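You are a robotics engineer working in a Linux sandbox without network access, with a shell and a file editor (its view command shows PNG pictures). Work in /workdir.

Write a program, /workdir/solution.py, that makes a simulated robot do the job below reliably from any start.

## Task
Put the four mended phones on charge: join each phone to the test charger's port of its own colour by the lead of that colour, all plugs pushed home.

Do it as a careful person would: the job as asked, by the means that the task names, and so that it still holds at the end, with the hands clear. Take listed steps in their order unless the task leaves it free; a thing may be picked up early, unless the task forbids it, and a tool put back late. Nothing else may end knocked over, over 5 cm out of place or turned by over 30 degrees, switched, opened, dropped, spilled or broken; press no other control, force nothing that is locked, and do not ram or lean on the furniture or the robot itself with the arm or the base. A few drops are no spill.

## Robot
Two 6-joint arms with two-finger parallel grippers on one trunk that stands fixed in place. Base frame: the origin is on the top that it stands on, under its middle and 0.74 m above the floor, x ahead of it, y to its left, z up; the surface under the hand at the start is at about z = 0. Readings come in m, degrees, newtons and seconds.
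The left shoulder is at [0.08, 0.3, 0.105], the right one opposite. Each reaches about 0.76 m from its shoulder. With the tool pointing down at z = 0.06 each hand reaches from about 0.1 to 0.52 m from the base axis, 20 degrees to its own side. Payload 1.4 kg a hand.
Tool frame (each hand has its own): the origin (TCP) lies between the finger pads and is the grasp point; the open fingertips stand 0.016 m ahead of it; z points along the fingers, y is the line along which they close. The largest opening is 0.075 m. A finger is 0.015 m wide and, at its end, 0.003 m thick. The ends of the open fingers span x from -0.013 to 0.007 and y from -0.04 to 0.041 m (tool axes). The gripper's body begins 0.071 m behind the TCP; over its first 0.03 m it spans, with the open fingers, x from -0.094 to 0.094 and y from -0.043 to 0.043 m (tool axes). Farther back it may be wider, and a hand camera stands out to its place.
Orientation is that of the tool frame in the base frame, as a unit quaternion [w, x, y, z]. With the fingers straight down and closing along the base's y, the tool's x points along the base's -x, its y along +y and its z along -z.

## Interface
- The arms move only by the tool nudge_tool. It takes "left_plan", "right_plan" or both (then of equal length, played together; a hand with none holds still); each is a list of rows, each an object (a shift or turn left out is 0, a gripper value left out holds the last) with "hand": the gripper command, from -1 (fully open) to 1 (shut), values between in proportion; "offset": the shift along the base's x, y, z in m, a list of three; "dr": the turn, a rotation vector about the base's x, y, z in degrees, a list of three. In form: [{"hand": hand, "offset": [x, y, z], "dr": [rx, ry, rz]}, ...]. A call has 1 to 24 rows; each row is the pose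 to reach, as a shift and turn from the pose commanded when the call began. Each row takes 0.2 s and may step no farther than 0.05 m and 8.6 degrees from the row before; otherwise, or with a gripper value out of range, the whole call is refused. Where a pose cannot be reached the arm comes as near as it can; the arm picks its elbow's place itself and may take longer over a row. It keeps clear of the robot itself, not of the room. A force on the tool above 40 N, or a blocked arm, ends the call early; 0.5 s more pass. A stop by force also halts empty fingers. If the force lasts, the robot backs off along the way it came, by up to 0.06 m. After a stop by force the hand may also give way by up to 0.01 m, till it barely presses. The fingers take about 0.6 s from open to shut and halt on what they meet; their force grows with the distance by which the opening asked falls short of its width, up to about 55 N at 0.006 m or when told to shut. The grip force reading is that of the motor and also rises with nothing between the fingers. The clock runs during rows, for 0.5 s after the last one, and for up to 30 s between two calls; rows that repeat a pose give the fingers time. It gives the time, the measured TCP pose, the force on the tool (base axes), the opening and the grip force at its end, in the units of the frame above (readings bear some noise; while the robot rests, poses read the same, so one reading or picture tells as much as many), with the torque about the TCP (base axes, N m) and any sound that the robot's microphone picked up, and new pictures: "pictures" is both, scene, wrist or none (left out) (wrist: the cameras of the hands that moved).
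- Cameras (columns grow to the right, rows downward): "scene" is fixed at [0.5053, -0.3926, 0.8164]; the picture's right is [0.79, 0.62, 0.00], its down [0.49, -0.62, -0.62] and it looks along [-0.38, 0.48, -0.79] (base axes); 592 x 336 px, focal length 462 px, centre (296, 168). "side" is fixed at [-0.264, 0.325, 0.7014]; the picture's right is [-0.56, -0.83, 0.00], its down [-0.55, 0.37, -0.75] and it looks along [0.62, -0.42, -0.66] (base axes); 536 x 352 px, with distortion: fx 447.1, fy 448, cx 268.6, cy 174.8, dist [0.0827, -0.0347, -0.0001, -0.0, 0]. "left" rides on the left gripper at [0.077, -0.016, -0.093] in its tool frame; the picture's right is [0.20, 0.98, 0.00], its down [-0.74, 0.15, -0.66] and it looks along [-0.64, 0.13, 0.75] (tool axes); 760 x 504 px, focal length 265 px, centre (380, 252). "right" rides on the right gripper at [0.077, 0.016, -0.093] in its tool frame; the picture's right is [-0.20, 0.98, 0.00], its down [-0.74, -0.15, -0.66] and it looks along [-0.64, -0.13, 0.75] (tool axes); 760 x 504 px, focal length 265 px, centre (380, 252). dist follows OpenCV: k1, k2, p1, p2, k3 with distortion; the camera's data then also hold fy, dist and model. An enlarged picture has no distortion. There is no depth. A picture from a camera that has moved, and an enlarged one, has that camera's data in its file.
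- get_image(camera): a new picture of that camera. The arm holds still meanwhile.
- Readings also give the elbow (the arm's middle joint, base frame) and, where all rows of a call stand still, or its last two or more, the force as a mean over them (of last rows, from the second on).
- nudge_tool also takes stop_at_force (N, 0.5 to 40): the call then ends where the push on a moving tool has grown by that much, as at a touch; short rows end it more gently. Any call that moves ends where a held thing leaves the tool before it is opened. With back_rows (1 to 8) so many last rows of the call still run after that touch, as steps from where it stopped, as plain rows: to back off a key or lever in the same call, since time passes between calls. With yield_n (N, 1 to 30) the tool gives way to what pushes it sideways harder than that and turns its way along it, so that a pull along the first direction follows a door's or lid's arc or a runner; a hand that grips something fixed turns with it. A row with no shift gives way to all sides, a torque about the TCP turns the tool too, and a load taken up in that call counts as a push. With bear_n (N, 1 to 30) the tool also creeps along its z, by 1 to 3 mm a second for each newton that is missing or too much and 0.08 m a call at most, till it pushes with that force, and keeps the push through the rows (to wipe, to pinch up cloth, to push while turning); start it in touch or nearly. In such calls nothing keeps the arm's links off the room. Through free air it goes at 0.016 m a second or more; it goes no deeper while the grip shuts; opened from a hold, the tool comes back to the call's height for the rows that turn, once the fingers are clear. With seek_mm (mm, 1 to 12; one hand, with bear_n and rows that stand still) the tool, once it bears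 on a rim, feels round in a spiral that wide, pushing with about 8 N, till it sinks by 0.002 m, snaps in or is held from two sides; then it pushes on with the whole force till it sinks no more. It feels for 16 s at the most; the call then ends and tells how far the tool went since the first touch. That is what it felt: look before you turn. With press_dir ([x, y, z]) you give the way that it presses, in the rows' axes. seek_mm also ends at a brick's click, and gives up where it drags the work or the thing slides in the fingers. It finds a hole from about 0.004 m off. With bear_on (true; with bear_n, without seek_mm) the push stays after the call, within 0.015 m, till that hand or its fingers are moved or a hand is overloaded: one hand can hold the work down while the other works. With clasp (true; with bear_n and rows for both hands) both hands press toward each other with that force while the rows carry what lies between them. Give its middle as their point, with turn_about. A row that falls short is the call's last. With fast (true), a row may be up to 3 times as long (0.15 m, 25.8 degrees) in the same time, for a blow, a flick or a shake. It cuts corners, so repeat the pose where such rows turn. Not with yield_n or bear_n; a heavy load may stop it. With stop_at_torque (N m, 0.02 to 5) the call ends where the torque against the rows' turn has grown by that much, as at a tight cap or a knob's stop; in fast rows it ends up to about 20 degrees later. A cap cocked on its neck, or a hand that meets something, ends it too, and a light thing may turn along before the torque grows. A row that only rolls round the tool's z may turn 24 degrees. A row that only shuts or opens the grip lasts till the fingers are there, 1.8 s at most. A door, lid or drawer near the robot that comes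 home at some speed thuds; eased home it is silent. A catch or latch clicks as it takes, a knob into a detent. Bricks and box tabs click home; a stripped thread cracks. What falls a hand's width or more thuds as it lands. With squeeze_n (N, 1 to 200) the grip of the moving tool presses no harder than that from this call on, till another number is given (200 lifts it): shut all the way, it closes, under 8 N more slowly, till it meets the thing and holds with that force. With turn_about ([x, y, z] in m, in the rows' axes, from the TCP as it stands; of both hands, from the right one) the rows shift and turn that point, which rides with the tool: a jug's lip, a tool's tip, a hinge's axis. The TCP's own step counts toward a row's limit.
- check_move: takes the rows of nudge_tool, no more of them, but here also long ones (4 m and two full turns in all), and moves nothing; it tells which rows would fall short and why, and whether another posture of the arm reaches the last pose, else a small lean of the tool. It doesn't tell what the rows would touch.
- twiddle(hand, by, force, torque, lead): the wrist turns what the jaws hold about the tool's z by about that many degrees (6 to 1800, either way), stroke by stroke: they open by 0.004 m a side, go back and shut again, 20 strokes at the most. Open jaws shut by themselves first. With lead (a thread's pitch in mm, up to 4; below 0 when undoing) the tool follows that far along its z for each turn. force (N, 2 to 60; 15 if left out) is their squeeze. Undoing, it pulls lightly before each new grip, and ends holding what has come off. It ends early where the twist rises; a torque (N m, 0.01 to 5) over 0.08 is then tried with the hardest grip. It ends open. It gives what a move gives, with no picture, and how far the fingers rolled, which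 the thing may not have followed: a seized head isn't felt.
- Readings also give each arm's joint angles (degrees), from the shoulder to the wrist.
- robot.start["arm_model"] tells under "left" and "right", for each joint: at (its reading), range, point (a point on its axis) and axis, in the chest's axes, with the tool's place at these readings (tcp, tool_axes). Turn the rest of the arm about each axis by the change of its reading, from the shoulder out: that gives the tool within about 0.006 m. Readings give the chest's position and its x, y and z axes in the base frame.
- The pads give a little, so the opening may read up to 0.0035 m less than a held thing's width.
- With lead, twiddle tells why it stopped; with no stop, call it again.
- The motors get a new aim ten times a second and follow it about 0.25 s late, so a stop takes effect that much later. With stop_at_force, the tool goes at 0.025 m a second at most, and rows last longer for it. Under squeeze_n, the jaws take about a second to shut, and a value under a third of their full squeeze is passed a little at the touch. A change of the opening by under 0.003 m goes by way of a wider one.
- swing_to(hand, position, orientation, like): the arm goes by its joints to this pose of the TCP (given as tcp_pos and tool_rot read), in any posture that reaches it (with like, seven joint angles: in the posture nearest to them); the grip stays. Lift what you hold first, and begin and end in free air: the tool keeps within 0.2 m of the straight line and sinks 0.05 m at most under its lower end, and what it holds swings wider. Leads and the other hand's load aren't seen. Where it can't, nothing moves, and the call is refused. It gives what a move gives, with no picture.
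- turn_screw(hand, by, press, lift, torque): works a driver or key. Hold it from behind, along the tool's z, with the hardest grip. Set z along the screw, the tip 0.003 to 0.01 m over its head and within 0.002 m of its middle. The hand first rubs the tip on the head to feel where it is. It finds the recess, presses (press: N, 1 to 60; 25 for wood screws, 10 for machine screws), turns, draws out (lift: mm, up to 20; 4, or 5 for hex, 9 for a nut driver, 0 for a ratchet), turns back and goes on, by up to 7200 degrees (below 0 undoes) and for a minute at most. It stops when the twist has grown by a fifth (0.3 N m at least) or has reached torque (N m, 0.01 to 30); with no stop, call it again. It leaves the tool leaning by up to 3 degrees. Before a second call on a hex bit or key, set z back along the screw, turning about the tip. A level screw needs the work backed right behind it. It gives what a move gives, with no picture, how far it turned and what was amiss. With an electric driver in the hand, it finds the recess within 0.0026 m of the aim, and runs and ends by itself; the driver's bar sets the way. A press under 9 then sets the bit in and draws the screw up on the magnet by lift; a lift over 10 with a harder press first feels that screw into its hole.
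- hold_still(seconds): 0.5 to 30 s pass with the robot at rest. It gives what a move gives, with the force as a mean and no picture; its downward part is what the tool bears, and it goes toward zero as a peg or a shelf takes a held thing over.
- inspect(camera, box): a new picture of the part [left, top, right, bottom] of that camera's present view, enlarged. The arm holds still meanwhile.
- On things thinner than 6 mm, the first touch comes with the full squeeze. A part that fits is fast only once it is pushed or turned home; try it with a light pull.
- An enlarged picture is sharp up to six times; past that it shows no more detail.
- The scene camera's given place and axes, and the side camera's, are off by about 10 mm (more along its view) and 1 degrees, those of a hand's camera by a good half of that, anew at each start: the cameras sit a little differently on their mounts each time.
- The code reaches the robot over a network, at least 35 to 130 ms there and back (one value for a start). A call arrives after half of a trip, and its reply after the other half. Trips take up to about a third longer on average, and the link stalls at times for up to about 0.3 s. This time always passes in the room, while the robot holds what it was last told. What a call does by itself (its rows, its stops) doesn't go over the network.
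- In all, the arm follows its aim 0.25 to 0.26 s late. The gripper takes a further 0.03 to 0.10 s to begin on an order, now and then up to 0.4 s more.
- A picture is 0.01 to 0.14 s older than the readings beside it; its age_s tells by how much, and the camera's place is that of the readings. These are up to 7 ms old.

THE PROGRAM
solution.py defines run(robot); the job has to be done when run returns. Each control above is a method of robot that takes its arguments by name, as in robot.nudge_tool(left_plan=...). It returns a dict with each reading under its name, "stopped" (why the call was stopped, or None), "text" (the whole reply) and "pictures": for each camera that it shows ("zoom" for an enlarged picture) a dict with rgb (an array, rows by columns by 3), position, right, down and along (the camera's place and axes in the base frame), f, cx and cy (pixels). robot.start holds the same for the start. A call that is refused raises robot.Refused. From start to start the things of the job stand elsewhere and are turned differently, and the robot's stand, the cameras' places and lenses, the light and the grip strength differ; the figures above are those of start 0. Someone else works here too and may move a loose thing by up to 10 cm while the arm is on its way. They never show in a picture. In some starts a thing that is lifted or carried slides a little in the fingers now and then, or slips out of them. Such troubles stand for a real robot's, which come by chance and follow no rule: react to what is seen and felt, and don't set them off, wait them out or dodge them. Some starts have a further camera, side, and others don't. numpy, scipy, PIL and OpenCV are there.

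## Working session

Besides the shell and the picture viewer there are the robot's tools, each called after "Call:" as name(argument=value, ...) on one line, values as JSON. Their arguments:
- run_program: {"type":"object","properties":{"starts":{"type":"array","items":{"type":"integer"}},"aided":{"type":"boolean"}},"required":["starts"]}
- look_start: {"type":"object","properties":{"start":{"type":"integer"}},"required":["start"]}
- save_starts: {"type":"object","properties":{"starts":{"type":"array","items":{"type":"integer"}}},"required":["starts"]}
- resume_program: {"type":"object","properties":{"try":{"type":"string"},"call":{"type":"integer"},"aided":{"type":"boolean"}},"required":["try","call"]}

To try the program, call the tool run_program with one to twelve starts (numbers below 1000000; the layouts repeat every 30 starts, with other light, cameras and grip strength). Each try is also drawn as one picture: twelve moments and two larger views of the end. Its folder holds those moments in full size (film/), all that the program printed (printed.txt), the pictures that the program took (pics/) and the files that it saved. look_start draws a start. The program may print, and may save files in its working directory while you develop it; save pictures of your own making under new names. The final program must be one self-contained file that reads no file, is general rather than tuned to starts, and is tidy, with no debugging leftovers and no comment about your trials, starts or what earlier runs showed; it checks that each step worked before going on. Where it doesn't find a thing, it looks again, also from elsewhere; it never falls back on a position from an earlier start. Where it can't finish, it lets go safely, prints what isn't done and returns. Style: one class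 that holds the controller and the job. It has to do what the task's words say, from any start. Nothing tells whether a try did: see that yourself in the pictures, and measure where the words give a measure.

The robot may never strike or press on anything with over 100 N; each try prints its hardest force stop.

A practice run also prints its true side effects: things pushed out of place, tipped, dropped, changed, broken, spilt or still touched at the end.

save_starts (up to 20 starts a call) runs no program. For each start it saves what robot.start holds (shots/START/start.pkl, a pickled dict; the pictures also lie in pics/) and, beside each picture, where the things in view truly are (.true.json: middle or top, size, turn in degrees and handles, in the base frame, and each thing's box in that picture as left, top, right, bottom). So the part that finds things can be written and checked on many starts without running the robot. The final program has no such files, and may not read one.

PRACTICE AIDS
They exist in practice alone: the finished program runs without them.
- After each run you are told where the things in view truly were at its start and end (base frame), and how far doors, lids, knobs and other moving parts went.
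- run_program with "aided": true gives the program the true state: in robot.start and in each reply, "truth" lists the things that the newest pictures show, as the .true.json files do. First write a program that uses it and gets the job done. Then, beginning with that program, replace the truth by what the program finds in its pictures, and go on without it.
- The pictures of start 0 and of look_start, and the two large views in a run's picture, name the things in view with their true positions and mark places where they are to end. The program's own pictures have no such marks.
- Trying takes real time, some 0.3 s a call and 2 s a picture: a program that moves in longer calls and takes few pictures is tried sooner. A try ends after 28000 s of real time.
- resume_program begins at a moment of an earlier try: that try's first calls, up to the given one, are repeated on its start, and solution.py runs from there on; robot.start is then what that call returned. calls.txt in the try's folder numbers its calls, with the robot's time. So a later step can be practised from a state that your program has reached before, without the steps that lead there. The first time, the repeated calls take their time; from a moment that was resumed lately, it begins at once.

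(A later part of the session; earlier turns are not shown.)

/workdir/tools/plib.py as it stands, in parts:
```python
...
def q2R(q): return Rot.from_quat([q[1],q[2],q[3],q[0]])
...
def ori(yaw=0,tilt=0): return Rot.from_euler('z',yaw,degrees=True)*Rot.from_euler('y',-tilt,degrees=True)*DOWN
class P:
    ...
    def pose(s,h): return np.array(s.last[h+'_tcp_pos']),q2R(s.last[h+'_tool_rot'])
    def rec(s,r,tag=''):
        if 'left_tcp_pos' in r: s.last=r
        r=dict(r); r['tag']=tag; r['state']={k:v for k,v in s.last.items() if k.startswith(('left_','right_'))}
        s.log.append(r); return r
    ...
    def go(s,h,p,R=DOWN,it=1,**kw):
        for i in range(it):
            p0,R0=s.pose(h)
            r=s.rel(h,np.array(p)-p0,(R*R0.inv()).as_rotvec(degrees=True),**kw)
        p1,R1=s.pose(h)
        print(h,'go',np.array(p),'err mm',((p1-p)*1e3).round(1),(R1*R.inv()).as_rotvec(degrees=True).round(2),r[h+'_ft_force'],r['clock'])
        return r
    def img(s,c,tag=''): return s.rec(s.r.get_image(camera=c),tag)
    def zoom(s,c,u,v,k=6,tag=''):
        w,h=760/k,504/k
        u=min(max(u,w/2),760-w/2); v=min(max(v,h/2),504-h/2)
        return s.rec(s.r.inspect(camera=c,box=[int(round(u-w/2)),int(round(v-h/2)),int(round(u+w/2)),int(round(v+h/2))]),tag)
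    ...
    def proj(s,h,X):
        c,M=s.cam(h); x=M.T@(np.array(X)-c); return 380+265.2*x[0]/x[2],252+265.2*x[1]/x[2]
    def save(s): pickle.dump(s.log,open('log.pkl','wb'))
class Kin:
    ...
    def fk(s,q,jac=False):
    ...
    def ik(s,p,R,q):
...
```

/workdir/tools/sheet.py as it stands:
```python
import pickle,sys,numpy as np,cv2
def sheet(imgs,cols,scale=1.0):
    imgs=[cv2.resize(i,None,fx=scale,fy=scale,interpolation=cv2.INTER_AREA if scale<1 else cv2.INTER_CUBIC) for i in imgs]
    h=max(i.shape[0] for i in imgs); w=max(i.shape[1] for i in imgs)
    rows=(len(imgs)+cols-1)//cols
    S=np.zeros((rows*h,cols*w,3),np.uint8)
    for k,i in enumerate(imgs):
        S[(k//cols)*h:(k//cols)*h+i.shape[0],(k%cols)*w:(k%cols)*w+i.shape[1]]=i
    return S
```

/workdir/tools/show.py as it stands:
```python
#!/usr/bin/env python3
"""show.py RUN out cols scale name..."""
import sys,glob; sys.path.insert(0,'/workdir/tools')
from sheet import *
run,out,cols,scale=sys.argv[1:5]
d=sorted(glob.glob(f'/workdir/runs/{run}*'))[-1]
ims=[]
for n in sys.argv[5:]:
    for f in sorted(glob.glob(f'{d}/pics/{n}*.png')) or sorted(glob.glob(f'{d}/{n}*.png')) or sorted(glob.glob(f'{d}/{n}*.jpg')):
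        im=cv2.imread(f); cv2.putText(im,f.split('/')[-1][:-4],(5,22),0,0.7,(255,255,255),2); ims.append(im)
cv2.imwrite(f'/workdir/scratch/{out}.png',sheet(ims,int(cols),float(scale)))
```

```bash
cd /workdir; cat > tools/v0.py <<'E'
import numpy as np, cv2
from scipy.ndimage import map_coordinates
def score(rgb,c):
    x=rgb.astype(np.float32); R,G,B=x[...,0],x[...,1],x[...,2]; M=np.maximum(x.max(-1),25)
    if c=='red': return (R-np.maximum(G,B))/M/0.68
    if c=='green': return (G-np.maximum(R,B))/M/0.5
    if c=='blue': return (B-R)/M/0.68*(B>G)
    return (np.minimum(R,G)-B)/M/0.6
def masks(rgb):
    b=cv2.GaussianBlur(rgb,(0,0),0.7)
    return {c:score(b,c)>t for c,t in dict(red=0.65,green=0.55,blue=0.65,yellow=0.72).items()}
def line_fit(P):
    vx,vy,x,y=cv2.fitLine(P.astype(np.float32),cv2.DIST_HUBER,0.3,0.001,0.001).ravel()
    return np.cross([x,y,1],[x+vx,y+vy,1.])
def refine_quad(img,Q,rng,sign=1):
    c=Q.mean(0); L=[]
    for i in range(4):
        a,b=Q[i],Q[(i+1)%4]; t=np.linspace(.15,.85,25); P=a+t[:,None]*(b-a)
        n=np.array([b[1]-a[1],a[0]-b[0]]); n/=np.linalg.norm(n); n*=np.sign(n@(a-c))
        s=np.arange(rng[0],rng[1],0.1); X=P[:,None]+s[None,:,None]*n
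        v=map_coordinates(img,[X[...,1],X[...,0]],order=3,prefilter=True,mode='nearest')
        g=np.gradient(v,axis=1)*sign; k=g.argmax(1); L.append(line_fit(P+s[k][:,None]*n))
    Q=np.array([np.cross(L[i-1],L[i]) for i in range(4)]); return Q[:,:2]/Q[:,2:]
def find_ports(rgb):
    out=[]; lum=rgb.astype(np.float32)@np.array([.3,.59,.11],np.float32)
    for c,m in masks(rgb).items():
        cs,hi=cv2.findContours(m.astype(np.uint8),cv2.RETR_CCOMP,cv2.CHAIN_APPROX_NONE)
        for k,h in zip(cs,hi[0] if hi is not None else []):
            if h[3]<0 or not 200<cv2.contourArea(k)<20000: continue
            hull=cv2.convexHull(k); Q=cv2.approxPolyN(hull,4).reshape(-1,2).astype(float)
            if len(Q)!=4 or cv2.contourArea(k)<0.85*cv2.contourArea(Q.astype(np.float32)): continue
            out.append((c,Q,cs[h[3]]))
    return out
E
cat > scratch/ba.py <<'E'
import sys; sys.path.insert(0,'tools')
from plib import *; from v0 import *; from sheet import sheet
from scipy.optimize import least_squares
log=pickle.load(open('runs/006_start0/log.pkl','rb'))
obs={};view=-1;cams=[];ims=[]
names=['green','red','red','green','yellow','blue','blue','yellow']
for r in log:
    if r['tag']=='wide': view+=1; cams.append(r['pictures']['left'])
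    if not r['tag'].startswith('port'): continue
    pic=r['pictures']['zoom']; i=int(r['tag'][4]); rgb=pic['rgb']
    lum=rgb.astype(np.float32)@np.array([.3,.59,.11],np.float32)
    F=[f for f in find_ports(rgb) if f[0]==names[i]]
    vis=rgb[:,:,::-1].copy()
    if F:
        c,Q,par=min(F,key=lambda f:np.linalg.norm(f[1].mean(0)-[380,252]))
        Qi=refine_quad(lum,Q,(-8,-1)); Qi=refine_quad(lum,Qi,(-2,2))
        Qo=refine_quad(score(rgb,c),Qi,(0,9))
        M=np.array([pic['right'],pic['down'],pic['along']])
        def norm(Q):
            x=(Q+0.5-[pic['cx'],pic['cy']])/pic['f']; d=np.c_[x,np.ones(4)]@M; d=d/d[:,:1]; d=d-d.mean(0)
            o=np.argsort(d[:,1]); a=o[:2][np.argsort(d[o[:2],2])]; b=o[2:][np.argsort(-d[o[2:],2])]
            return x[np.r_[a,b]]
        obs[view,i]=(norm(Qi),norm(Qo))
        for q,col in((Qi,(255,0,255)),(Qo,(255,255,0))): cv2.polylines(vis,[(q*16).astype(np.int32)],True,col,1,cv2.LINE_AA,4)
        u,v=Q.mean(0).astype(int); ims.append(cv2.getRectSubPix(vis,(200,130),(float(u),float(v))))
cv2.imwrite('scratch/a.png',sheet(ims,6,1.3)); print(sorted(obs))
sg=np.array([[-1,-1],[-1,1],[1,1],[1,-1]])/2
def res(x):
    dx,dz,y0,dy=x[:4]; dims=x[4:12].reshape(2,2,2); out=[]
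    for (v,i),o in obs.items():
        c=cams[v]; M=np.array([c['right'],c['down'],c['along']]); M=Rot.from_matrix(M).as_matrix()@Rot.from_rotvec(x[12+6*v:15+6*v]).as_matrix().T
        C=c['position']+x[15+6*v:18+6*v]; ch=2<=i<=5
        P=np.array([0.385+dx,y0+dy*(3.5-i),0.031+dz]) if ch else np.array([0.385,{0:.275,1:.187,6:-.067,7:-.155}[i],0.031])
        for k in range(2):
            X=P+np.c_[np.zeros(4),sg*dims[int(ch),k]]; p=(X-C)@M.T; out.append(((p[:,:2]/p[:,2:]-o[k])*1326).ravel())
    return np.concatenate(out)
x=np.r_[0,0,0.06,0.032,[.009,.004,.01,.005,.013,.006,.014,.007],np.zeros(6*len(cams))]
s=least_squares(res,x,loss='soft_l1',x_scale=0.001); x=s.x
print('rms',np.std(s.fun),np.median(np.abs(s.fun))); print(x[:4]*1e3,x[4:12].reshape(2,2,2)*1e3)
print(np.sqrt(np.diag(np.linalg.inv(s.jac.T@s.jac)))[:12]*1e3*0.4)
for v in range(len(cams)): print(np.degrees(x[12+6*v:15+6*v]).round(2),(x[15+6*v:18+6*v]*1e3).round(1))
E
python3 scratch/ba.py
```

```text
[(0, 0), (0, 1), (0, 2), (0, 3), (0, 4), (0, 5), (0, 6), (1, 0), (1, 1), (1, 2), (1, 3), (2, 1), (2, 2), (2, 3), (2, 4), (2, 5), (2, 6), (2, 7), (3, 2), (3, 3), (3, 5), (3, 6), (3, 7)]
rms 0.43120782455686735 0.1811576405106765
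[-0.1075  0.2337 59.8694 35.9502] [[[ 9.6005  3.6576]
  [10.8822  5.2072]]

 [[13.265   5.7092]
  [14.6228  6.9822]]]
[0.0362 0.0339 0.0175 0.0105 0.0176 0.0207 0.0188 0.0221 0.0191 0.0218 0.0156 0.0223]
[-1.   -1.94  3.04] [-3.5 -8.   2. ]
[-1.34 -1.96  2.65] [-5.1 -8.   3.9]
[-1.92 -1.75  2.77] [-4.8 -9.4  1.8]
[-1.77 -1.39  2.72] [-7.6 -8.3  1.6]
```

View /workdir/scratch/a.png

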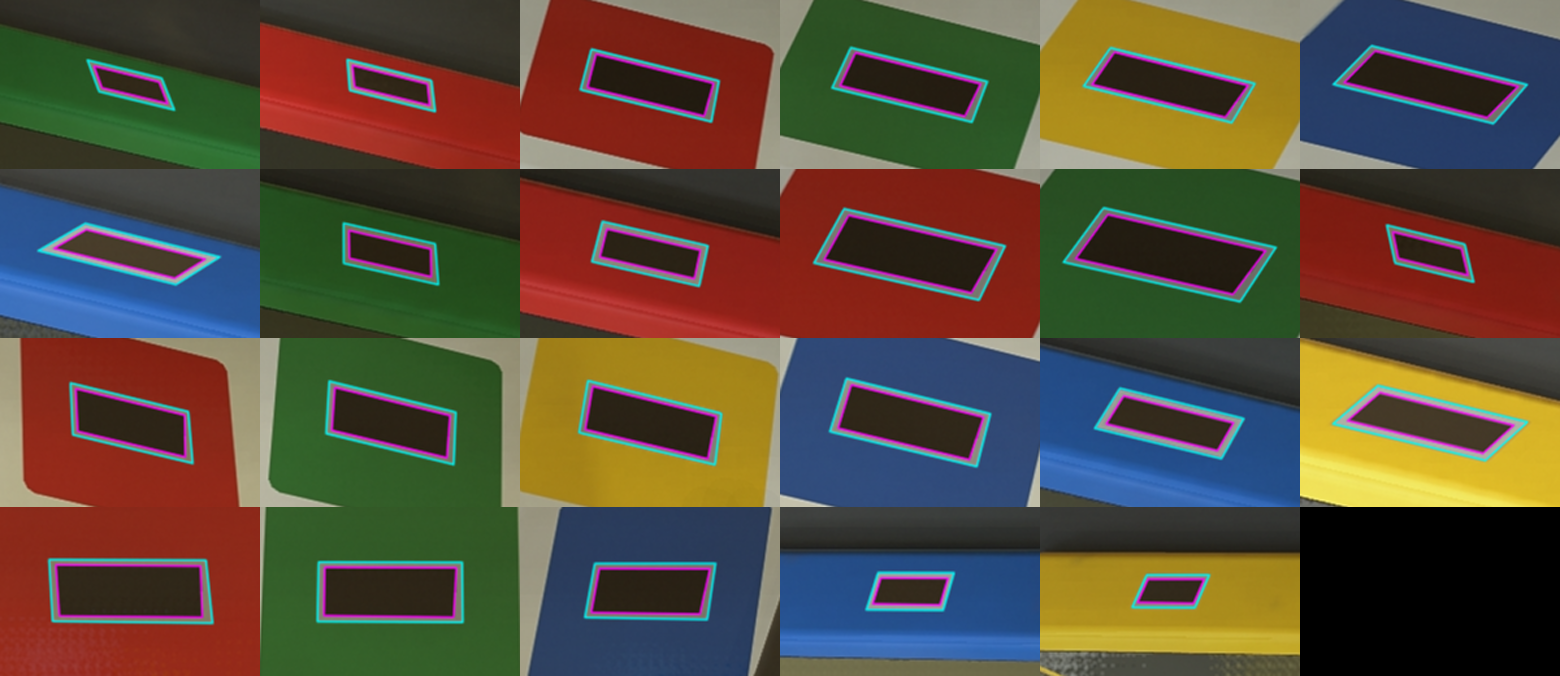

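```bash
cd /workdir; ls runs/006_start0/pics | grep png | tail -10; tools/show.py 006 a 2 1 $(ls runs/006_start0/pics | grep zoom.png | tail -5 | cut -c1-3 | sed -n '1p;3p;4p;5p')
```

```text
043_left.png
044_zoom.png
046_left.png
047_zoom.png
050_left.png
051_zoom.png
053_left.png
054_zoom.png
056_left.png
057_zoom.png
```

View /workdir/scratch/a.png

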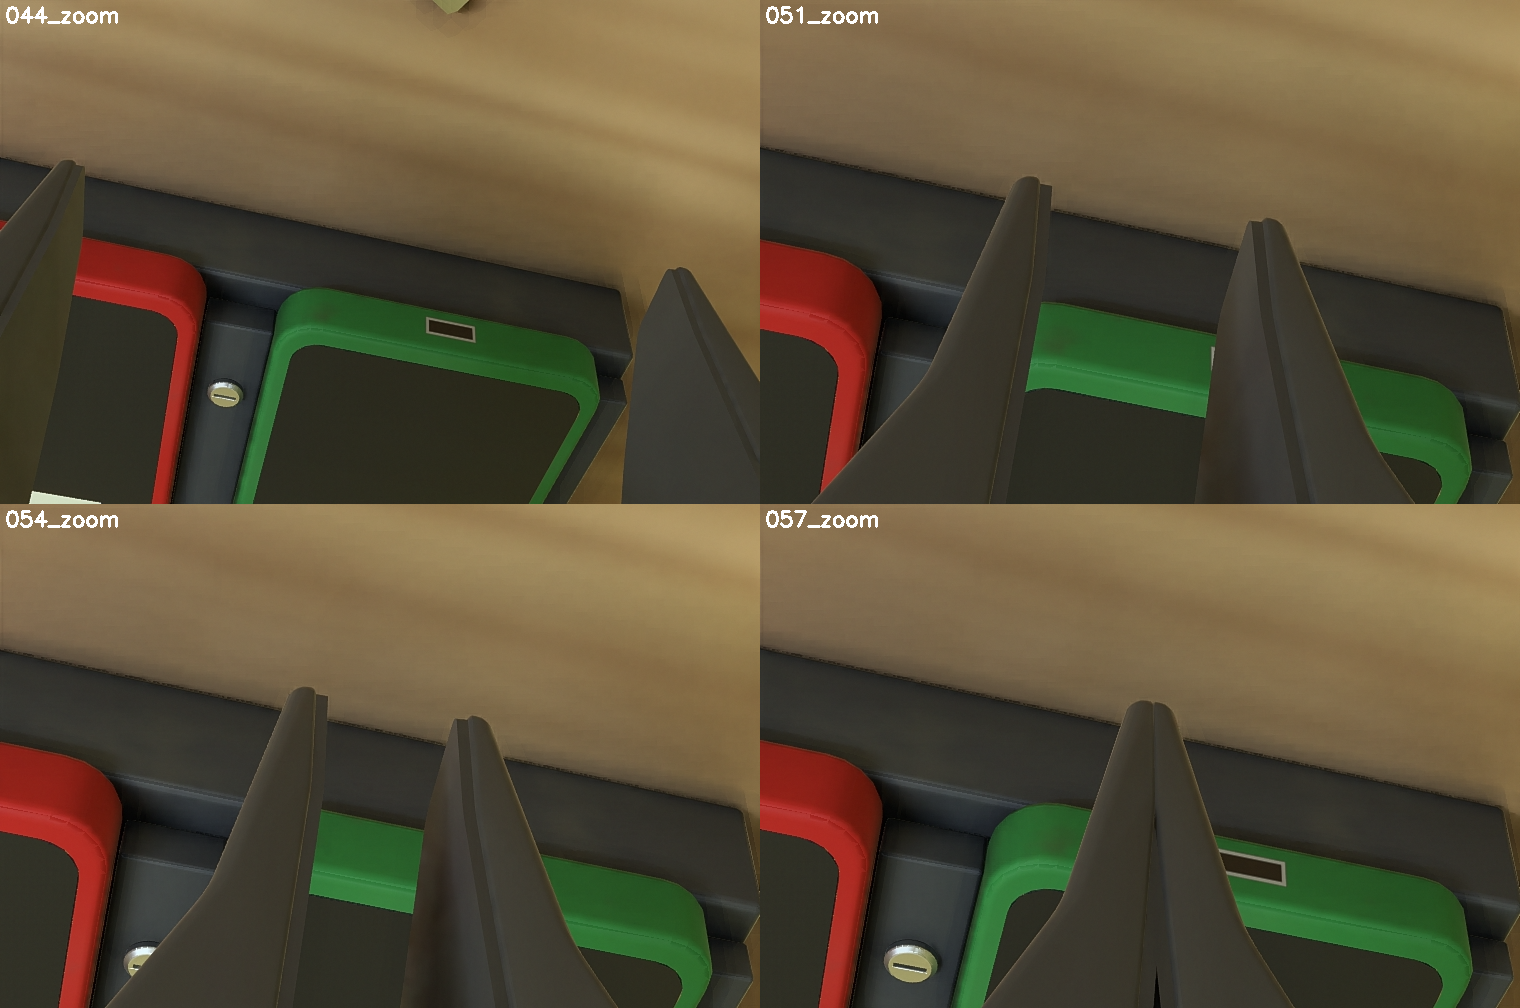

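```bash
cd /workdir; cat >> tools/v0.py <<'E'
from scipy.optimize import least_squares
from scipy.spatial.transform import Rotation as Rot
def contour_pts(sc,mask,rgb=None):
    cs,_=cv2.findContours(mask.astype(np.uint8),cv2.RETR_EXTERNAL,cv2.CHAIN_APPROX_NONE)
    k=max(cs,key=cv2.contourArea)[:,0].astype(float)
    t=np.roll(k,-4,0)-np.roll(k,4,0); n=np.c_[-t[:,1],t[:,0]]; n/=np.linalg.norm(n,axis=1,keepdims=True)+1e-9
    k,n=k[::3],n[::3]
    s=np.arange(-4,4.01,0.25); X=k[:,None]+s[None,:,None]*n[:,None]
    v=map_coordinates(sc,[X[...,1],X[...,0]],order=1,mode='nearest')
    g=np.maximum(-np.diff(v,axis=1),0)**2; off=(g*(s[1:]-0.125)).sum(1)/(g.sum(1)+1e-12)
    P=k+off[:,None]*n
    ok=(P[:,0]>4)&(P[:,1]>4)&(P[:,0]<sc.shape[1]-5)&(P[:,1]<sc.shape[0]-5)
    return P[ok],n[ok]
def rays(pic,P):
    d=np.c_[(P+0.5-[pic['cx'],pic['cy']])/pic['f'],np.ones(len(P))]; return d/np.linalg.norm(d,axis=1,keepdims=True)
SG=np.array([[a,b,c] for a in(-1,1) for b in(-1,1) for c in(-1,1)],float)
def box_dist(D,R,t,half,r):
    """signed distance (m) of rays D from the outline of a rounded box"""
    V=t+(SG*(half-r))@R.T
    z=t/np.linalg.norm(t); x=np.cross([0,1,0],z); x/=np.linalg.norm(x); M=np.array([x,np.cross(z,x),z])
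    V=V@M.T; d=D@M.T; p=d[:,:2]/d[:,2:]; v=V[:,:2]/V[:,2:]
    i=cv2.convexHull((v*1000).astype(np.float32),returnPoints=False).ravel(); j=np.roll(i,-1)
    a,e=v[i],v[j]-v[i]; w=p[:,None]-a
    u=np.clip((w*e).sum(2)/(e*e).sum(1),0,1); dist=np.linalg.norm(w-u[...,None]*e,axis=2)
    k=dist.argmin(1); n=np.arange(len(p))
    inside=((e[:,0]*w[...,1]-e[:,1]*w[...,0])>0).all(1)
    Z=1/((1-u[n,k])/V[i[k],2]+u[n,k]/V[j[k],2])
    return np.where(inside,-1,1)*dist[n,k]*Z-r
def project(pic,X): return X[...,:2]/X[...,2:]*pic['f']+[pic['cx']-0.5,pic['cy']-0.5]
def draw_box(vis,pic,R,t,half,col=(255,255,0)):
    p=project(pic,t+(SG*half)@R.T)
    for a in range(8):
        for b in range(a):
            if bin(a^b).count('1')==1: cv2.line(vis,tuple((p[a]*16).astype(int)),tuple((p[b]*16).astype(int)),col,1,cv2.LINE_AA,4)
E
cat > scratch/pf.py <<'E'
import sys; sys.path.insert(0,'tools')
from plib import *; from v0 import *; from sheet import sheet
log=pickle.load(open('runs/005_start0/log.pkl','rb'))
Z=[r['pictures']['zoom'] for r in log if 'zoom' in r.get('pictures',{})][-4:]
ims=[]
for pic,c,yaw,W,H in((Z[0],[.277,.201,.004],-29,.016,.008),(Z[1],[.312,.264,.0035],-29,.012,.007),(Z[2],[.312,.264,.0035],-29,.012,.007)):
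    rgb=pic['rgb']; sc=score(cv2.GaussianBlur(rgb,(0,0),0.6),'red'); P,n=contour_pts(sc,sc>0.65)
    M=Rot.from_matrix(np.array([pic['right'],pic['down'],pic['along']])).as_matrix()@Rot.from_rotvec([-1.3,-1.9,2.7],degrees=True).as_matrix().T
    R0=M@Rot.from_euler('z',yaw,degrees=True).as_matrix()
    m=cv2.morphologyEx((sc>0.65).astype(np.uint8),cv2.MORPH_OPEN,np.ones((65,65)))
    P=P[cv2.distanceTransform(1-m,2,3)[P[:,1].astype(int),P[:,0].astype(int)]<22]
    cen=np.argwhere(m).mean(0)[::-1]; t0=rays(pic,cen[None])[0]*np.linalg.norm(c-pic['position']); D=rays(pic,P)
    def un(x): return R0@Rot.from_rotvec(x[:3]).as_matrix(),t0+x[3:6],np.array([x[6]/2,W/2,x[8]/2]),x[7]
    def res(x): return np.r_[box_dist(D,*un(x))*1e4,x[:2]*20,(x[8]-H)*1e5]
    x=np.r_[np.zeros(6),.023,.0015,H]
    for fs in(5,1,.5): x=least_squares(res,x,loss='cauchy',f_scale=fs,x_scale=[.01]*3+[.001]*6).x
    R,t,half,r=un(x); e=box_dist(D,R,t,half,r); print(np.degrees(x[:3]),x[6:]*1e3,np.median(np.abs(e))*1e3,'world',M.T@t+pic['position']+[-.005,-.008,.003])
    vis=rgb[:,:,::-1].copy(); draw_box(vis,pic,R,t,half)
    sl,sw,sh=(.012,.012,.0045) if W>.015 else (.007,.0084,.0026)
    draw_box(vis,pic,R,t+R[:,0]*(half[0]+sl/2),np.array([sl,sw,sh])/2,(255,0,255))
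    for p,ee in zip(P,e): cv2.circle(vis,tuple(p.round().astype(int)),1,(0,255,0) if abs(ee)<1e-4 else (255,0,0),-1)
    ims.append(cv2.getRectSubPix(vis,(380,340),tuple(map(float,cen))))
cv2.imwrite('scratch/a.png',sheet(ims,3,1.6))
E
python3 scratch/pf.py
```

```text
[-1.768  -1.5442 -0.522 ] [23.9672  2.0123  8.0005] 0.02056718458837972 world [0.2772 0.1967 0.008 ]
[-2.6524 -2.2912 -0.5859] [21.0524  2.0053  6.9998] 0.029879626821262446 world [0.3111 0.2592 0.0104]
[-38.741   -0.2206  -1.929 ] [14.3194  1.3401  6.3233] 0.017069335347250927 world [0.2865 0.2244 0.0429]
```

View /workdir/scratch/a.png

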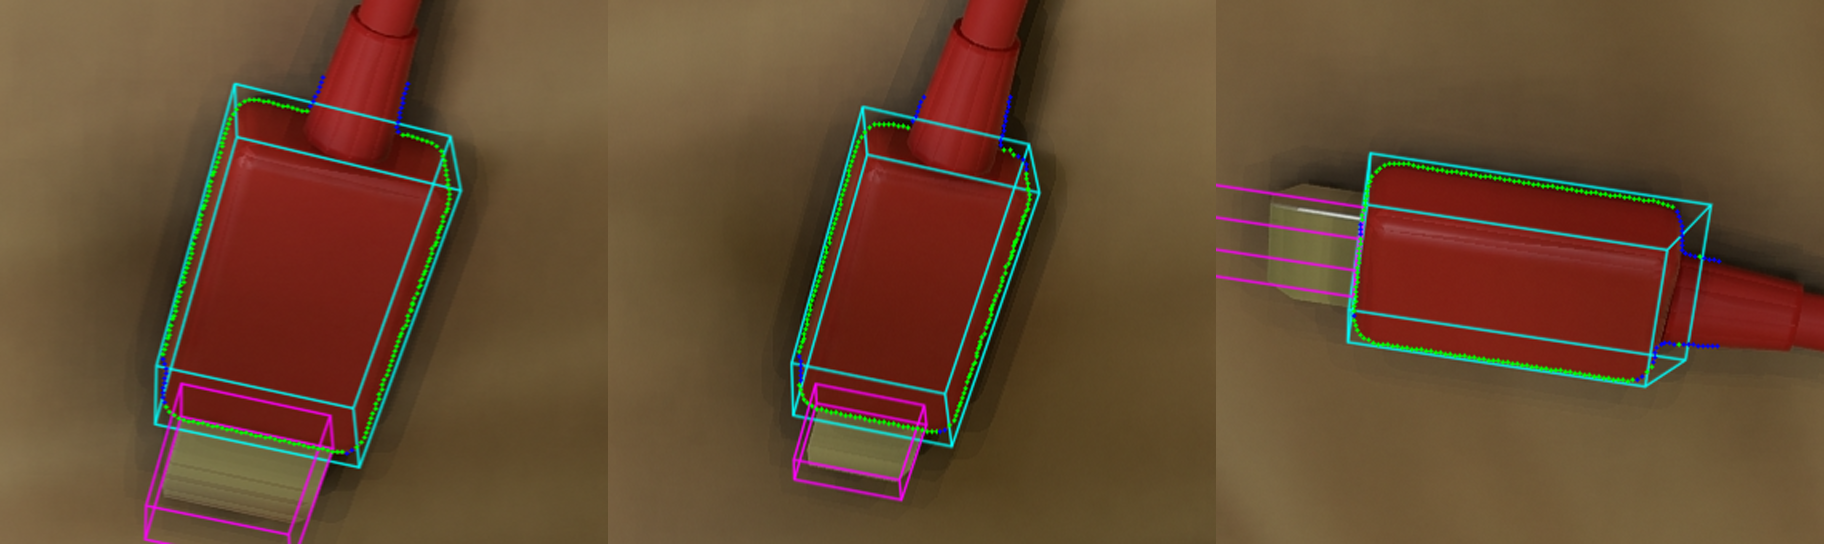

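```bash
cd /workdir; python3 - <<'E'
import sys; sys.path.insert(0,'tools')
from plib import *; from v0 import *
log=pickle.load(open('runs/006_start0/log.pkl','rb'))
Z=[r for r in log if 'zoom' in r.get('pictures',{})][-5:]
for r,pts in((Z[0],[(84,166),(670,269)]),(Z[2],[(292,186),(491,222)]),(Z[3],[(328,192),(454,215)])):
    pic=r['pictures']['zoom']; s=r['state']; R=q2R(s['left_tool_rot']).as_matrix(); p=np.array(s['left_tcp_pos'])
    M=np.array([pic['right'],pic['down'],pic['along']])@R; C=R.T@(pic['position']-p)
    d=rays(pic,np.array(pts,float))@M; w=s['left_grip_width']
    lam=np.linalg.lstsq(np.c_[-d[0],d[1]],[0,w,0],rcond=None)[0]
    print(C,M.round(4).tolist(),pic['f'],'\n   ',(C+lam[0]*d[0])*1e3,(C+lam[1]*d[1])*1e3)
st=pickle.load(open('shots/0/start.pkl','rb'))
for s in (0,1,2):
  st=pickle.load(open(f'shots/{s}/start.pkl','rb'))
  for h in('left','right'):
    pic=st['pictures'][h];R=q2R(st[h+'_tool_rot']).as_matrix(); p=np.array(st[h+'_tcp_pos'])
    print(h,R.T@(pic['position']-p),(np.array([pic['right'],pic['down'],pic['along']])@R).round(3).tolist())
E
cat > scratch/p4.py <<'E'
def run(robot):
    p=P(robot)
    ports=[[0.385,y,0.031] for y in (0.275,0.187,0.114,0.078,0.042,0.006,-0.067,-0.155)]
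    h='right'
    def look(h,pos,R,idx):
        p.go(h,pos,R,it=2)
        p.img(h,'wide')
        for i in idx: p.zoom(h,*p.proj(h,ports[i]),k=5,tag=f'port{i}')
        p.zoom(h,*p.proj(h,[0.36,-0.061,0.004]),k=4.5,tag='plugw')
        p.zoom(h,*p.proj(h,[0.356,-0.133,0.004]),k=4.5,tag='plugn')
    p.go(h,[0.35,-0.2,0.11],ori(0,10),hand=1)
    look(h,[0.38,-0.1,0.09],ori(0,0),[3,5,6,7])
    look(h,[0.35,-0.1,0.08],ori(55,15),[3,5,6,7])
    look(h,[0.35,-0.1,0.08],ori(-45,20),[5,6,7])
    p.go(h,[0.30,-0.1,0.08],ori(45,10),hand=-1)
    p.go(h,[0.28,0.02,0.06],ori(75,30),it=2)
    h='left'
    p.go(h,[0.30,0.22,0.08],ori(-29,0),hand=0.1)
    p.go(h,[0.277,0.205,0.04],ori(-29,0),it=2)
    p.img('right'); p.zoom('right',*p.proj('right',[0.277,0.205,0.025]),k=5)
    p.img('left'); p.zoom('left',380,200,k=4)
    p.save()
E
cat tools/plib.py scratch/p4.py > solution.py
```

```text
[ 0.0772 -0.016  -0.0938] [[0.2043, 0.979, 0.0008], [-0.7383, 0.1546, -0.6565], [-0.6428, 0.1335, 0.7544]] 1060.6 
    [  4.723  -37.4929  18.274 ] [ 4.745  37.7071 18.2882]
[ 0.0772 -0.016  -0.0937] [[0.2043, 0.979, 0.0001], [-0.7379, 0.154, -0.657], [-0.6432, 0.1342, 0.7539]] 1590.9 
    [ 5.7934 -8.4107 16.6024] [ 5.7217  8.3889 16.556 ]
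[ 0.0773 -0.0161 -0.0938] [[0.2047, 0.9789, 0.0001], [-0.7376, 0.1543, -0.6573], [-0.6435, 0.1345, 0.7536]] 1590.9 
    [ 3.4393 -5.1289 20.2277] [ 3.3814  5.8707 20.1902]
left [ 0.0772 -0.0168 -0.0941] [[0.205, 0.979, -0.001], [-0.738, 0.154, -0.657], [-0.642, 0.135, 0.754]]
right [ 0.0774  0.0161 -0.0939] [[-0.201, 0.979, -0.0], [-0.739, -0.152, -0.657], [-0.643, -0.132, 0.754]]
left [ 0.0776 -0.0162 -0.0939] [[0.204, 0.979, -0.002], [-0.738, 0.153, -0.657], [-0.643, 0.135, 0.754]]
right [ 0.0776  0.0161 -0.0942] [[-0.202, 0.979, -0.001], [-0.739, -0.153, -0.656], [-0.643, -0.132, 0.755]]
left [ 0.0771 -0.0162 -0.0942] [[0.204, 0.979, 0.001], [-0.739, 0.155, -0.656], [-0.642, 0.133, 0.755]]
right [ 0.0774  0.0165 -0.094 ] [[-0.202, 0.979, 0.001], [-0.738, -0.152, -0.657], [-0.644, -0.133, 0.754]]
```

Call:
run_program(starts=[0], aided=true)

```text
start 0: the program ran to its end; ended at 26 s after 37 calls; force stops 0; side effects: none; picture: runs/007_start0/film.png
truly, at the start (base frame, m): green lead middle [0.271, -0.092, 0.002]; wide green plug middle [0.36, -0.061, 0.004], turned -93.0 degrees; narrow green plug middle [0.356, -0.133, 0.004], turned -93.0 degrees; red lead middle [0.219, 0.275, 0.002]; wide red plug middle [0.277, 0.201, 0.004], turned -119.0 degrees; narrow red plug middle [0.312, 0.264, 0.004], turned -119.0 degrees; blue lead middle [0.177, -0.024, 0.003]; wide blue plug middle [0.271, -0.019, 0.004], turned -110.0 degrees; narrow blue plug middle [0.248, -0.085, 0.004], turned -109.0 degrees; yellow lead middle [0.194, 0.145, 0.002]; wide yellow plug middle [0.252, 0.071, 0.004], turned -120.0 degrees; narrow yellow plug middle [0.287, 0.134, 0.004], turned -120.0 degrees; green phone middle [0.459, 0.275, 0.031],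 turned -90.0 degrees; large camera middle [0.365, -0.309, 0.016], turned -86.0 degrees; logic board middle [0.365, -0.365, 0.015], turned -86.0 degrees; red phone middle [0.459, 0.187, 0.031], turned -90.0 degrees
truly, at the end (base frame, m): green lead middle [0.271, -0.092, 0.002]; wide green plug middle [0.36, -0.061, 0.004], turned -93.0 degrees; narrow green plug middle [0.356, -0.133, 0.004], turned -93.0 degrees; red lead middle [0.219, 0.275, 0.002]; wide red plug middle [0.277, 0.201, 0.004], turned -119.0 degrees; narrow red plug middle [0.312, 0.264, 0.004], turned -119.0 degrees; blue lead middle [0.177, -0.024, 0.003]; wide blue plug middle [0.271, -0.019, 0.004], turned -110.0 degrees; narrow blue plug middle [0.248, -0.085, 0.004], turned -109.0 degrees; yellow lead middle [0.194, 0.145, 0.002]; wide yellow plug middle [0.252, 0.071, 0.004], turned -120.0 degrees; narrow yellow plug middle [0.287, 0.134, 0.004], turned -120.0 degrees; red phone middle [0.459, 0.187, 0.031], turned -90.0 degrees; green phone middle [0.459, 0.275, 0.031], turned -90.0 degrees; blue phone middle [0.459, -0.067, 0.031], turned -90.0 degrees; yellow phone middle [0.459, -0.155, 0.031], turned -90.0 degrees
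right go [ 0.35 -0.2   0.11] err mm [-3.   0.1 -0.4] [0.48 1.17 1.08] [6.1, 1.8, 3.0] 1.6
right go [ 0.38 -0.1   0.09] err mm [ 0.5 -1.   1.1] [-0.34 -0.11 -0.34] [-7.2, -5.1, -3.2] 4.2
right go [ 0.35 -0.1   0.08] err mm [-0.8  2.   2. ] [ 0.16 -0.5   0.52] [4.8, 3.8, 3.0] 8.5
right go [ 0.35 -0.1   0.08] err mm [-0.3  1.6 -0.8] [-0.13 -0.16 -0.05] [-4.9, -5.4, -2.0] 14.1
right go [ 0.3  -0.1   0.08] err mm [ 8.6  1.2 -2.3] [-0.33 -0.85 -2.67] [5.9, 3.8, 2.8] 18.1
right go [0.28 0.02 0.06] err mm [-0.5  1.4  6.4] [ 0.74 -0.66  0.47] [0.0, 0.8, 3.9] 21.1
left go [0.3  0.22 0.08] err mm [-0.4 -1.2 -1. ] [-0.41  1.17  1.34] [5.7, -0.8, 2.2] 22.9
left go [0.277 0.205 0.04 ] err mm [ 1.3 -0.2  0. ] [ 0.28 -0.31 -0.07] [5.2, -1.1, 1.9] 25.1
```

```bash
cd /workdir; tools/show.py 007 a 2 1 $(ls runs/007_start0/pics | grep png | tail -4 | cut -c1-3)
```

```text
(no output)
```

View /workdir/scratch/a.png

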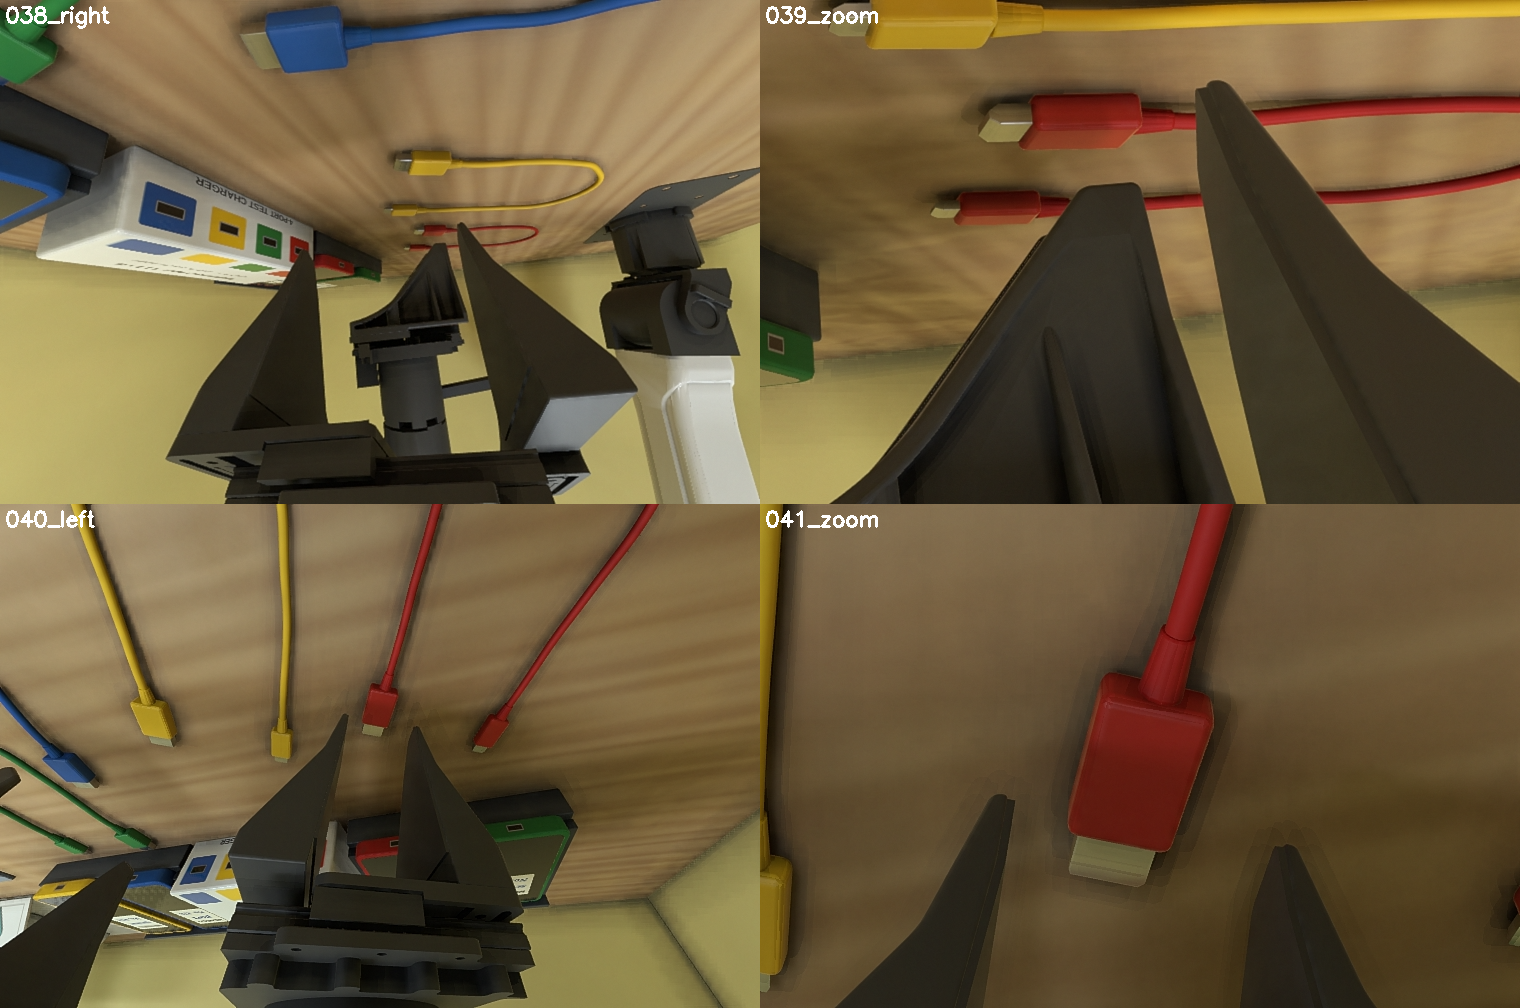

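```bash
cd /workdir; cat > scratch/ba2.py <<'E'
import sys; sys.path.insert(0,'tools')
from plib import *; from v0 import *; from sheet import sheet
log=pickle.load(open('runs/007_start0/log.pkl','rb'))
Y=(0.275,0.187,0.114,0.078,0.042,0.006,-0.067,-0.155)
names=['green','red','red','green','yellow','blue','blue','yellow']
sg=np.array([[-1,-1],[-1,1],[1,1],[1,-1]])/2
views=[]
for r in log:
    if r['tag']=='wide': views.append(dict(cam=r['pictures']['right'],obs=[]))
    if r['tag'].startswith('plug'): views[-1][r['tag']]=r['pictures']['zoom']
    if not r['tag'].startswith('port'): continue
    pic=r['pictures']['zoom']; i=int(r['tag'][4]); rgb=pic['rgb']
    lum=rgb.astype(np.float32)@np.array([.3,.59,.11],np.float32)
    F=[f for f in find_ports(rgb) if f[0]==names[i]]
    if F:
        c,Q,par=min(F,key=lambda f:np.linalg.norm(f[1].mean(0)-[380,252]))
        Qi=refine_quad(lum,Q,(-8,-1)); Qi=refine_quad(lum,Qi,(-2,2))
        M=np.array([pic['right'],pic['down'],pic['along']])
        x=(Qi+0.5-[pic['cx'],pic['cy']])/pic['f']; d=np.c_[x,np.ones(4)]@M; d=d/d[:,:1]; d=d-d.mean(0)
        o=np.argsort(d[:,1]); a=o[:2][np.argsort(d[o[:2],2])]; b=o[2:][np.argsort(-d[o[2:],2])]
        views[-1]['obs'].append((np.array([.385,Y[i],.031])+np.c_[np.zeros(4),sg*([.01326,.0057] if 2<=i<=5 else [.0096,.0037])],x[np.r_[a,b]]))
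for v in views:
    c=v['cam']; M0=Rot.from_matrix(np.array([c['right'],c['down'],c['along']])).as_matrix()
    X=np.vstack([o[0] for o in v['obs']]); u=np.vstack([o[1] for o in v['obs']])
    def un(x): return M0@Rot.from_rotvec(x[:3]).as_matrix().T,c['position']+x[3:]
    def res(x):
        M,C=un(x); p=(X-C)@M.T; return ((p[:,:2]/p[:,2:]-u)*1326).ravel()
    s=least_squares(res,np.zeros(6),loss='soft_l1',x_scale=.001); v['M'],v['C']=un(s.x); print(len(X)//4,np.std(s.fun),np.degrees(s.x[:3]),s.x[3:]*1e3)
ims=[]
for tag,x in(('plugw',[.358,-.061,-.05,.024,.016,.008,.002]),('plugn',[.357,-.133,-.05,.021,.012,.007,.002])):
    Ds=[]
    for v in views:
        pic=v[tag]; sc=score(cv2.GaussianBlur(pic['rgb'],(0,0),0.6),'green'); 
        n,lab=cv2.connectedComponents((sc>.5).astype(np.uint8)); c=project(pic,v['M']@(np.r_[x[:2],.006]-v['C'])).astype(int)
        P,n=contour_pts(sc,lab==lab[c[1],c[0]]); Ds.append(rays(pic,P)); v['P']=P
    def un(x,v): return v['M']@Rot.from_euler('z',x[2]).as_matrix(),v['M']@(np.r_[x[:2],x[7]]-v['C']),x[3:6]/2,x[6]
    def res(x): return np.concatenate([box_dist(D,*un(x,v)) for D,v in zip(Ds,views)])*1e4
    x=np.r_[x,x[5]/2]
    for fs in(10,3,1,.5): x=least_squares(res,x,loss='cauchy',f_scale=fs,x_scale=.001).x
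    print(tag,x*1e3)
    for D,v in zip(Ds,views):
        pic=v[tag]; R,t,half,r=un(x,v); e=box_dist(D,R,t,half,r); vis=pic['rgb'][:,:,::-1].copy()
        sl,sw,sh=(.010,.012,.0045) if tag=='plugw' else (.007,.0084,.0026)
        draw_box(vis,pic,R,t+R[:,0]*(half[0]+sl/2),np.array([sl,sw,sh])/2,(255,0,255))
        for p,ee in zip(v['P'],e): cv2.circle(vis,tuple(p.round().astype(int)),1,(0,255,0) if abs(ee)<1e-4 else (255,0,0),-1)
        ims.append(cv2.getRectSubPix(vis,(380,300),tuple(map(float,project(pic,t)))))
cv2.imwrite('scratch/a.png',sheet(ims,3,1.6))
E
python3 scratch/ba2.py
```

```text
4 0.5949278349063352 [ 2.0295 -4.8932  1.0028] [-15.0803   4.3141 -15.376 ]
4 3.3207382111860517 [ 1.8919 -4.6418  1.1583] [ -7.1129   4.9175 -13.8235]
2 0.21959381070274786 [ 3.0347 -3.47    1.3333] [-12.3482  10.5425  -4.3669]
plugw [349.8418 -60.0626 -48.5183  45.2603  15.2628   7.6424   0.8259   4.166 ]
plugn [ 336.6162 -128.5176 -178.8837   59.1342    7.5025   -7.7935  -12.8116    4.7145]
```

View /workdir/scratch/a.png

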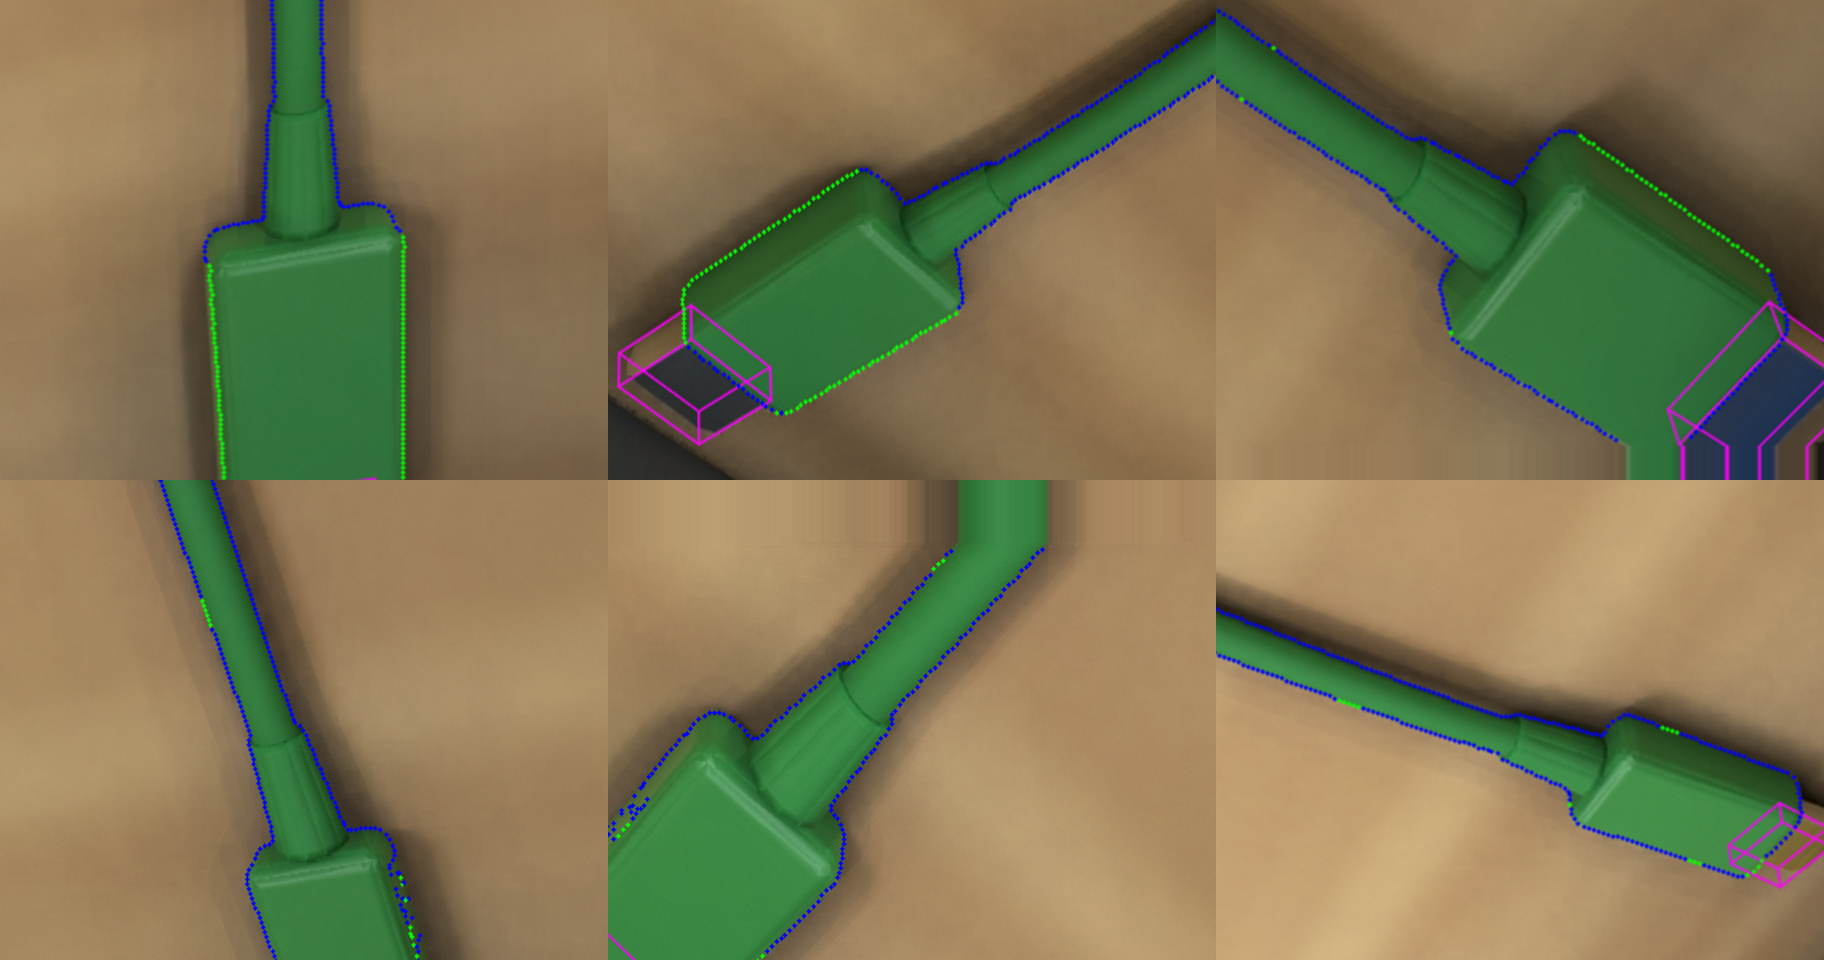

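```bash
cd /workdir; cat > scratch/p5.py <<'E'
def run(robot):
    p=P(robot); rng=np.random.default_rng(1); data={}
    for h,y in (('left',0.14),('right',-0.06)):
        K=Kin(robot.start,h)
        def meas():
            r=p.last; qr=np.radians(np.array(r[h+'_joint angles'])[K.IDX]); q=qr.copy(); pos,R=p.pose(h)
            for i in range(3):
                p1,R1,J=K.fk(q,True); W=np.r_[[1/0.00005]*3,[1/0.0007]*3]
                e=np.r_[pos-p1,cv2.Rodrigues(R.as_matrix()@R1.T)[0].ravel()]
                q+=np.linalg.lstsq(np.vstack([J*W[:,None],np.eye(6)/0.0007]),np.r_[e*W,(qr-q)/0.0007],rcond=None)[0]
            return q
        cmd=[K.q0.copy()]
        def send(qs):
            p0,R0=K.fk(cmd[0]); rows=[]
            for q in qs:
                p1,R1=K.fk(q); rows.append({'offset':list(p1-p0),'dr':list(np.degrees(cv2.Rodrigues(R1@R0.T)[0].ravel()))})
            r=p.rec(robot.nudge_tool(**{h+'_plan':rows})); cmd[0]=qs[-1]; return r
        qt=K.ik(np.array([0.34,y,0.085]),ori(0,30).as_matrix(),K.q0)
        send([K.q0+(qt-K.q0)*(i+1)/12 for i in range(12)])
        db=np.radians([.5,1.2,1.1,.7,.4,.5]); D=[]
        for k in range(70):
            q=meas(); size=np.radians(rng.choice([-.2,0,0.1,0.2,0.4,0.8,1.5],6))
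            sg=np.where(np.abs(q-qt)>np.radians(1.2),np.sign(qt-q),rng.choice([-1,1],6))
            qc=q+sg*(size+db); c0=cmd[0]
            r=send([qc]*(1 if k%2 else 3)); q1=meas()
            pic=None
            if k%4==0:
                pic=p.zoom(h,*p.proj(h,[0.435 if robot.start['scene_x']>0.5 else 0.385,y,0.031]),k=2.5)['pictures']['zoom'] if False else p.zoom(h,380,205,k=3)['pictures']['zoom']
            D.append(dict(q0=q,q1=q1,c0=c0,c1=qc,F=r[h+'_ft_force'],pic=pic,t=r['clock']))
        data[h]=D
        send([cmd[0]+(K.q0-cmd[0])*(i+1)/12 for i in range(12)])
    pickle.dump(data,open('fric.pkl','wb'))
E
cat tools/plib.py scratch/p5.py | sed "s/(('left',0.14),('right',-0.06))/(('left',0.06),('right',0.0))/" > solution.py
```

```text
(no output)
```

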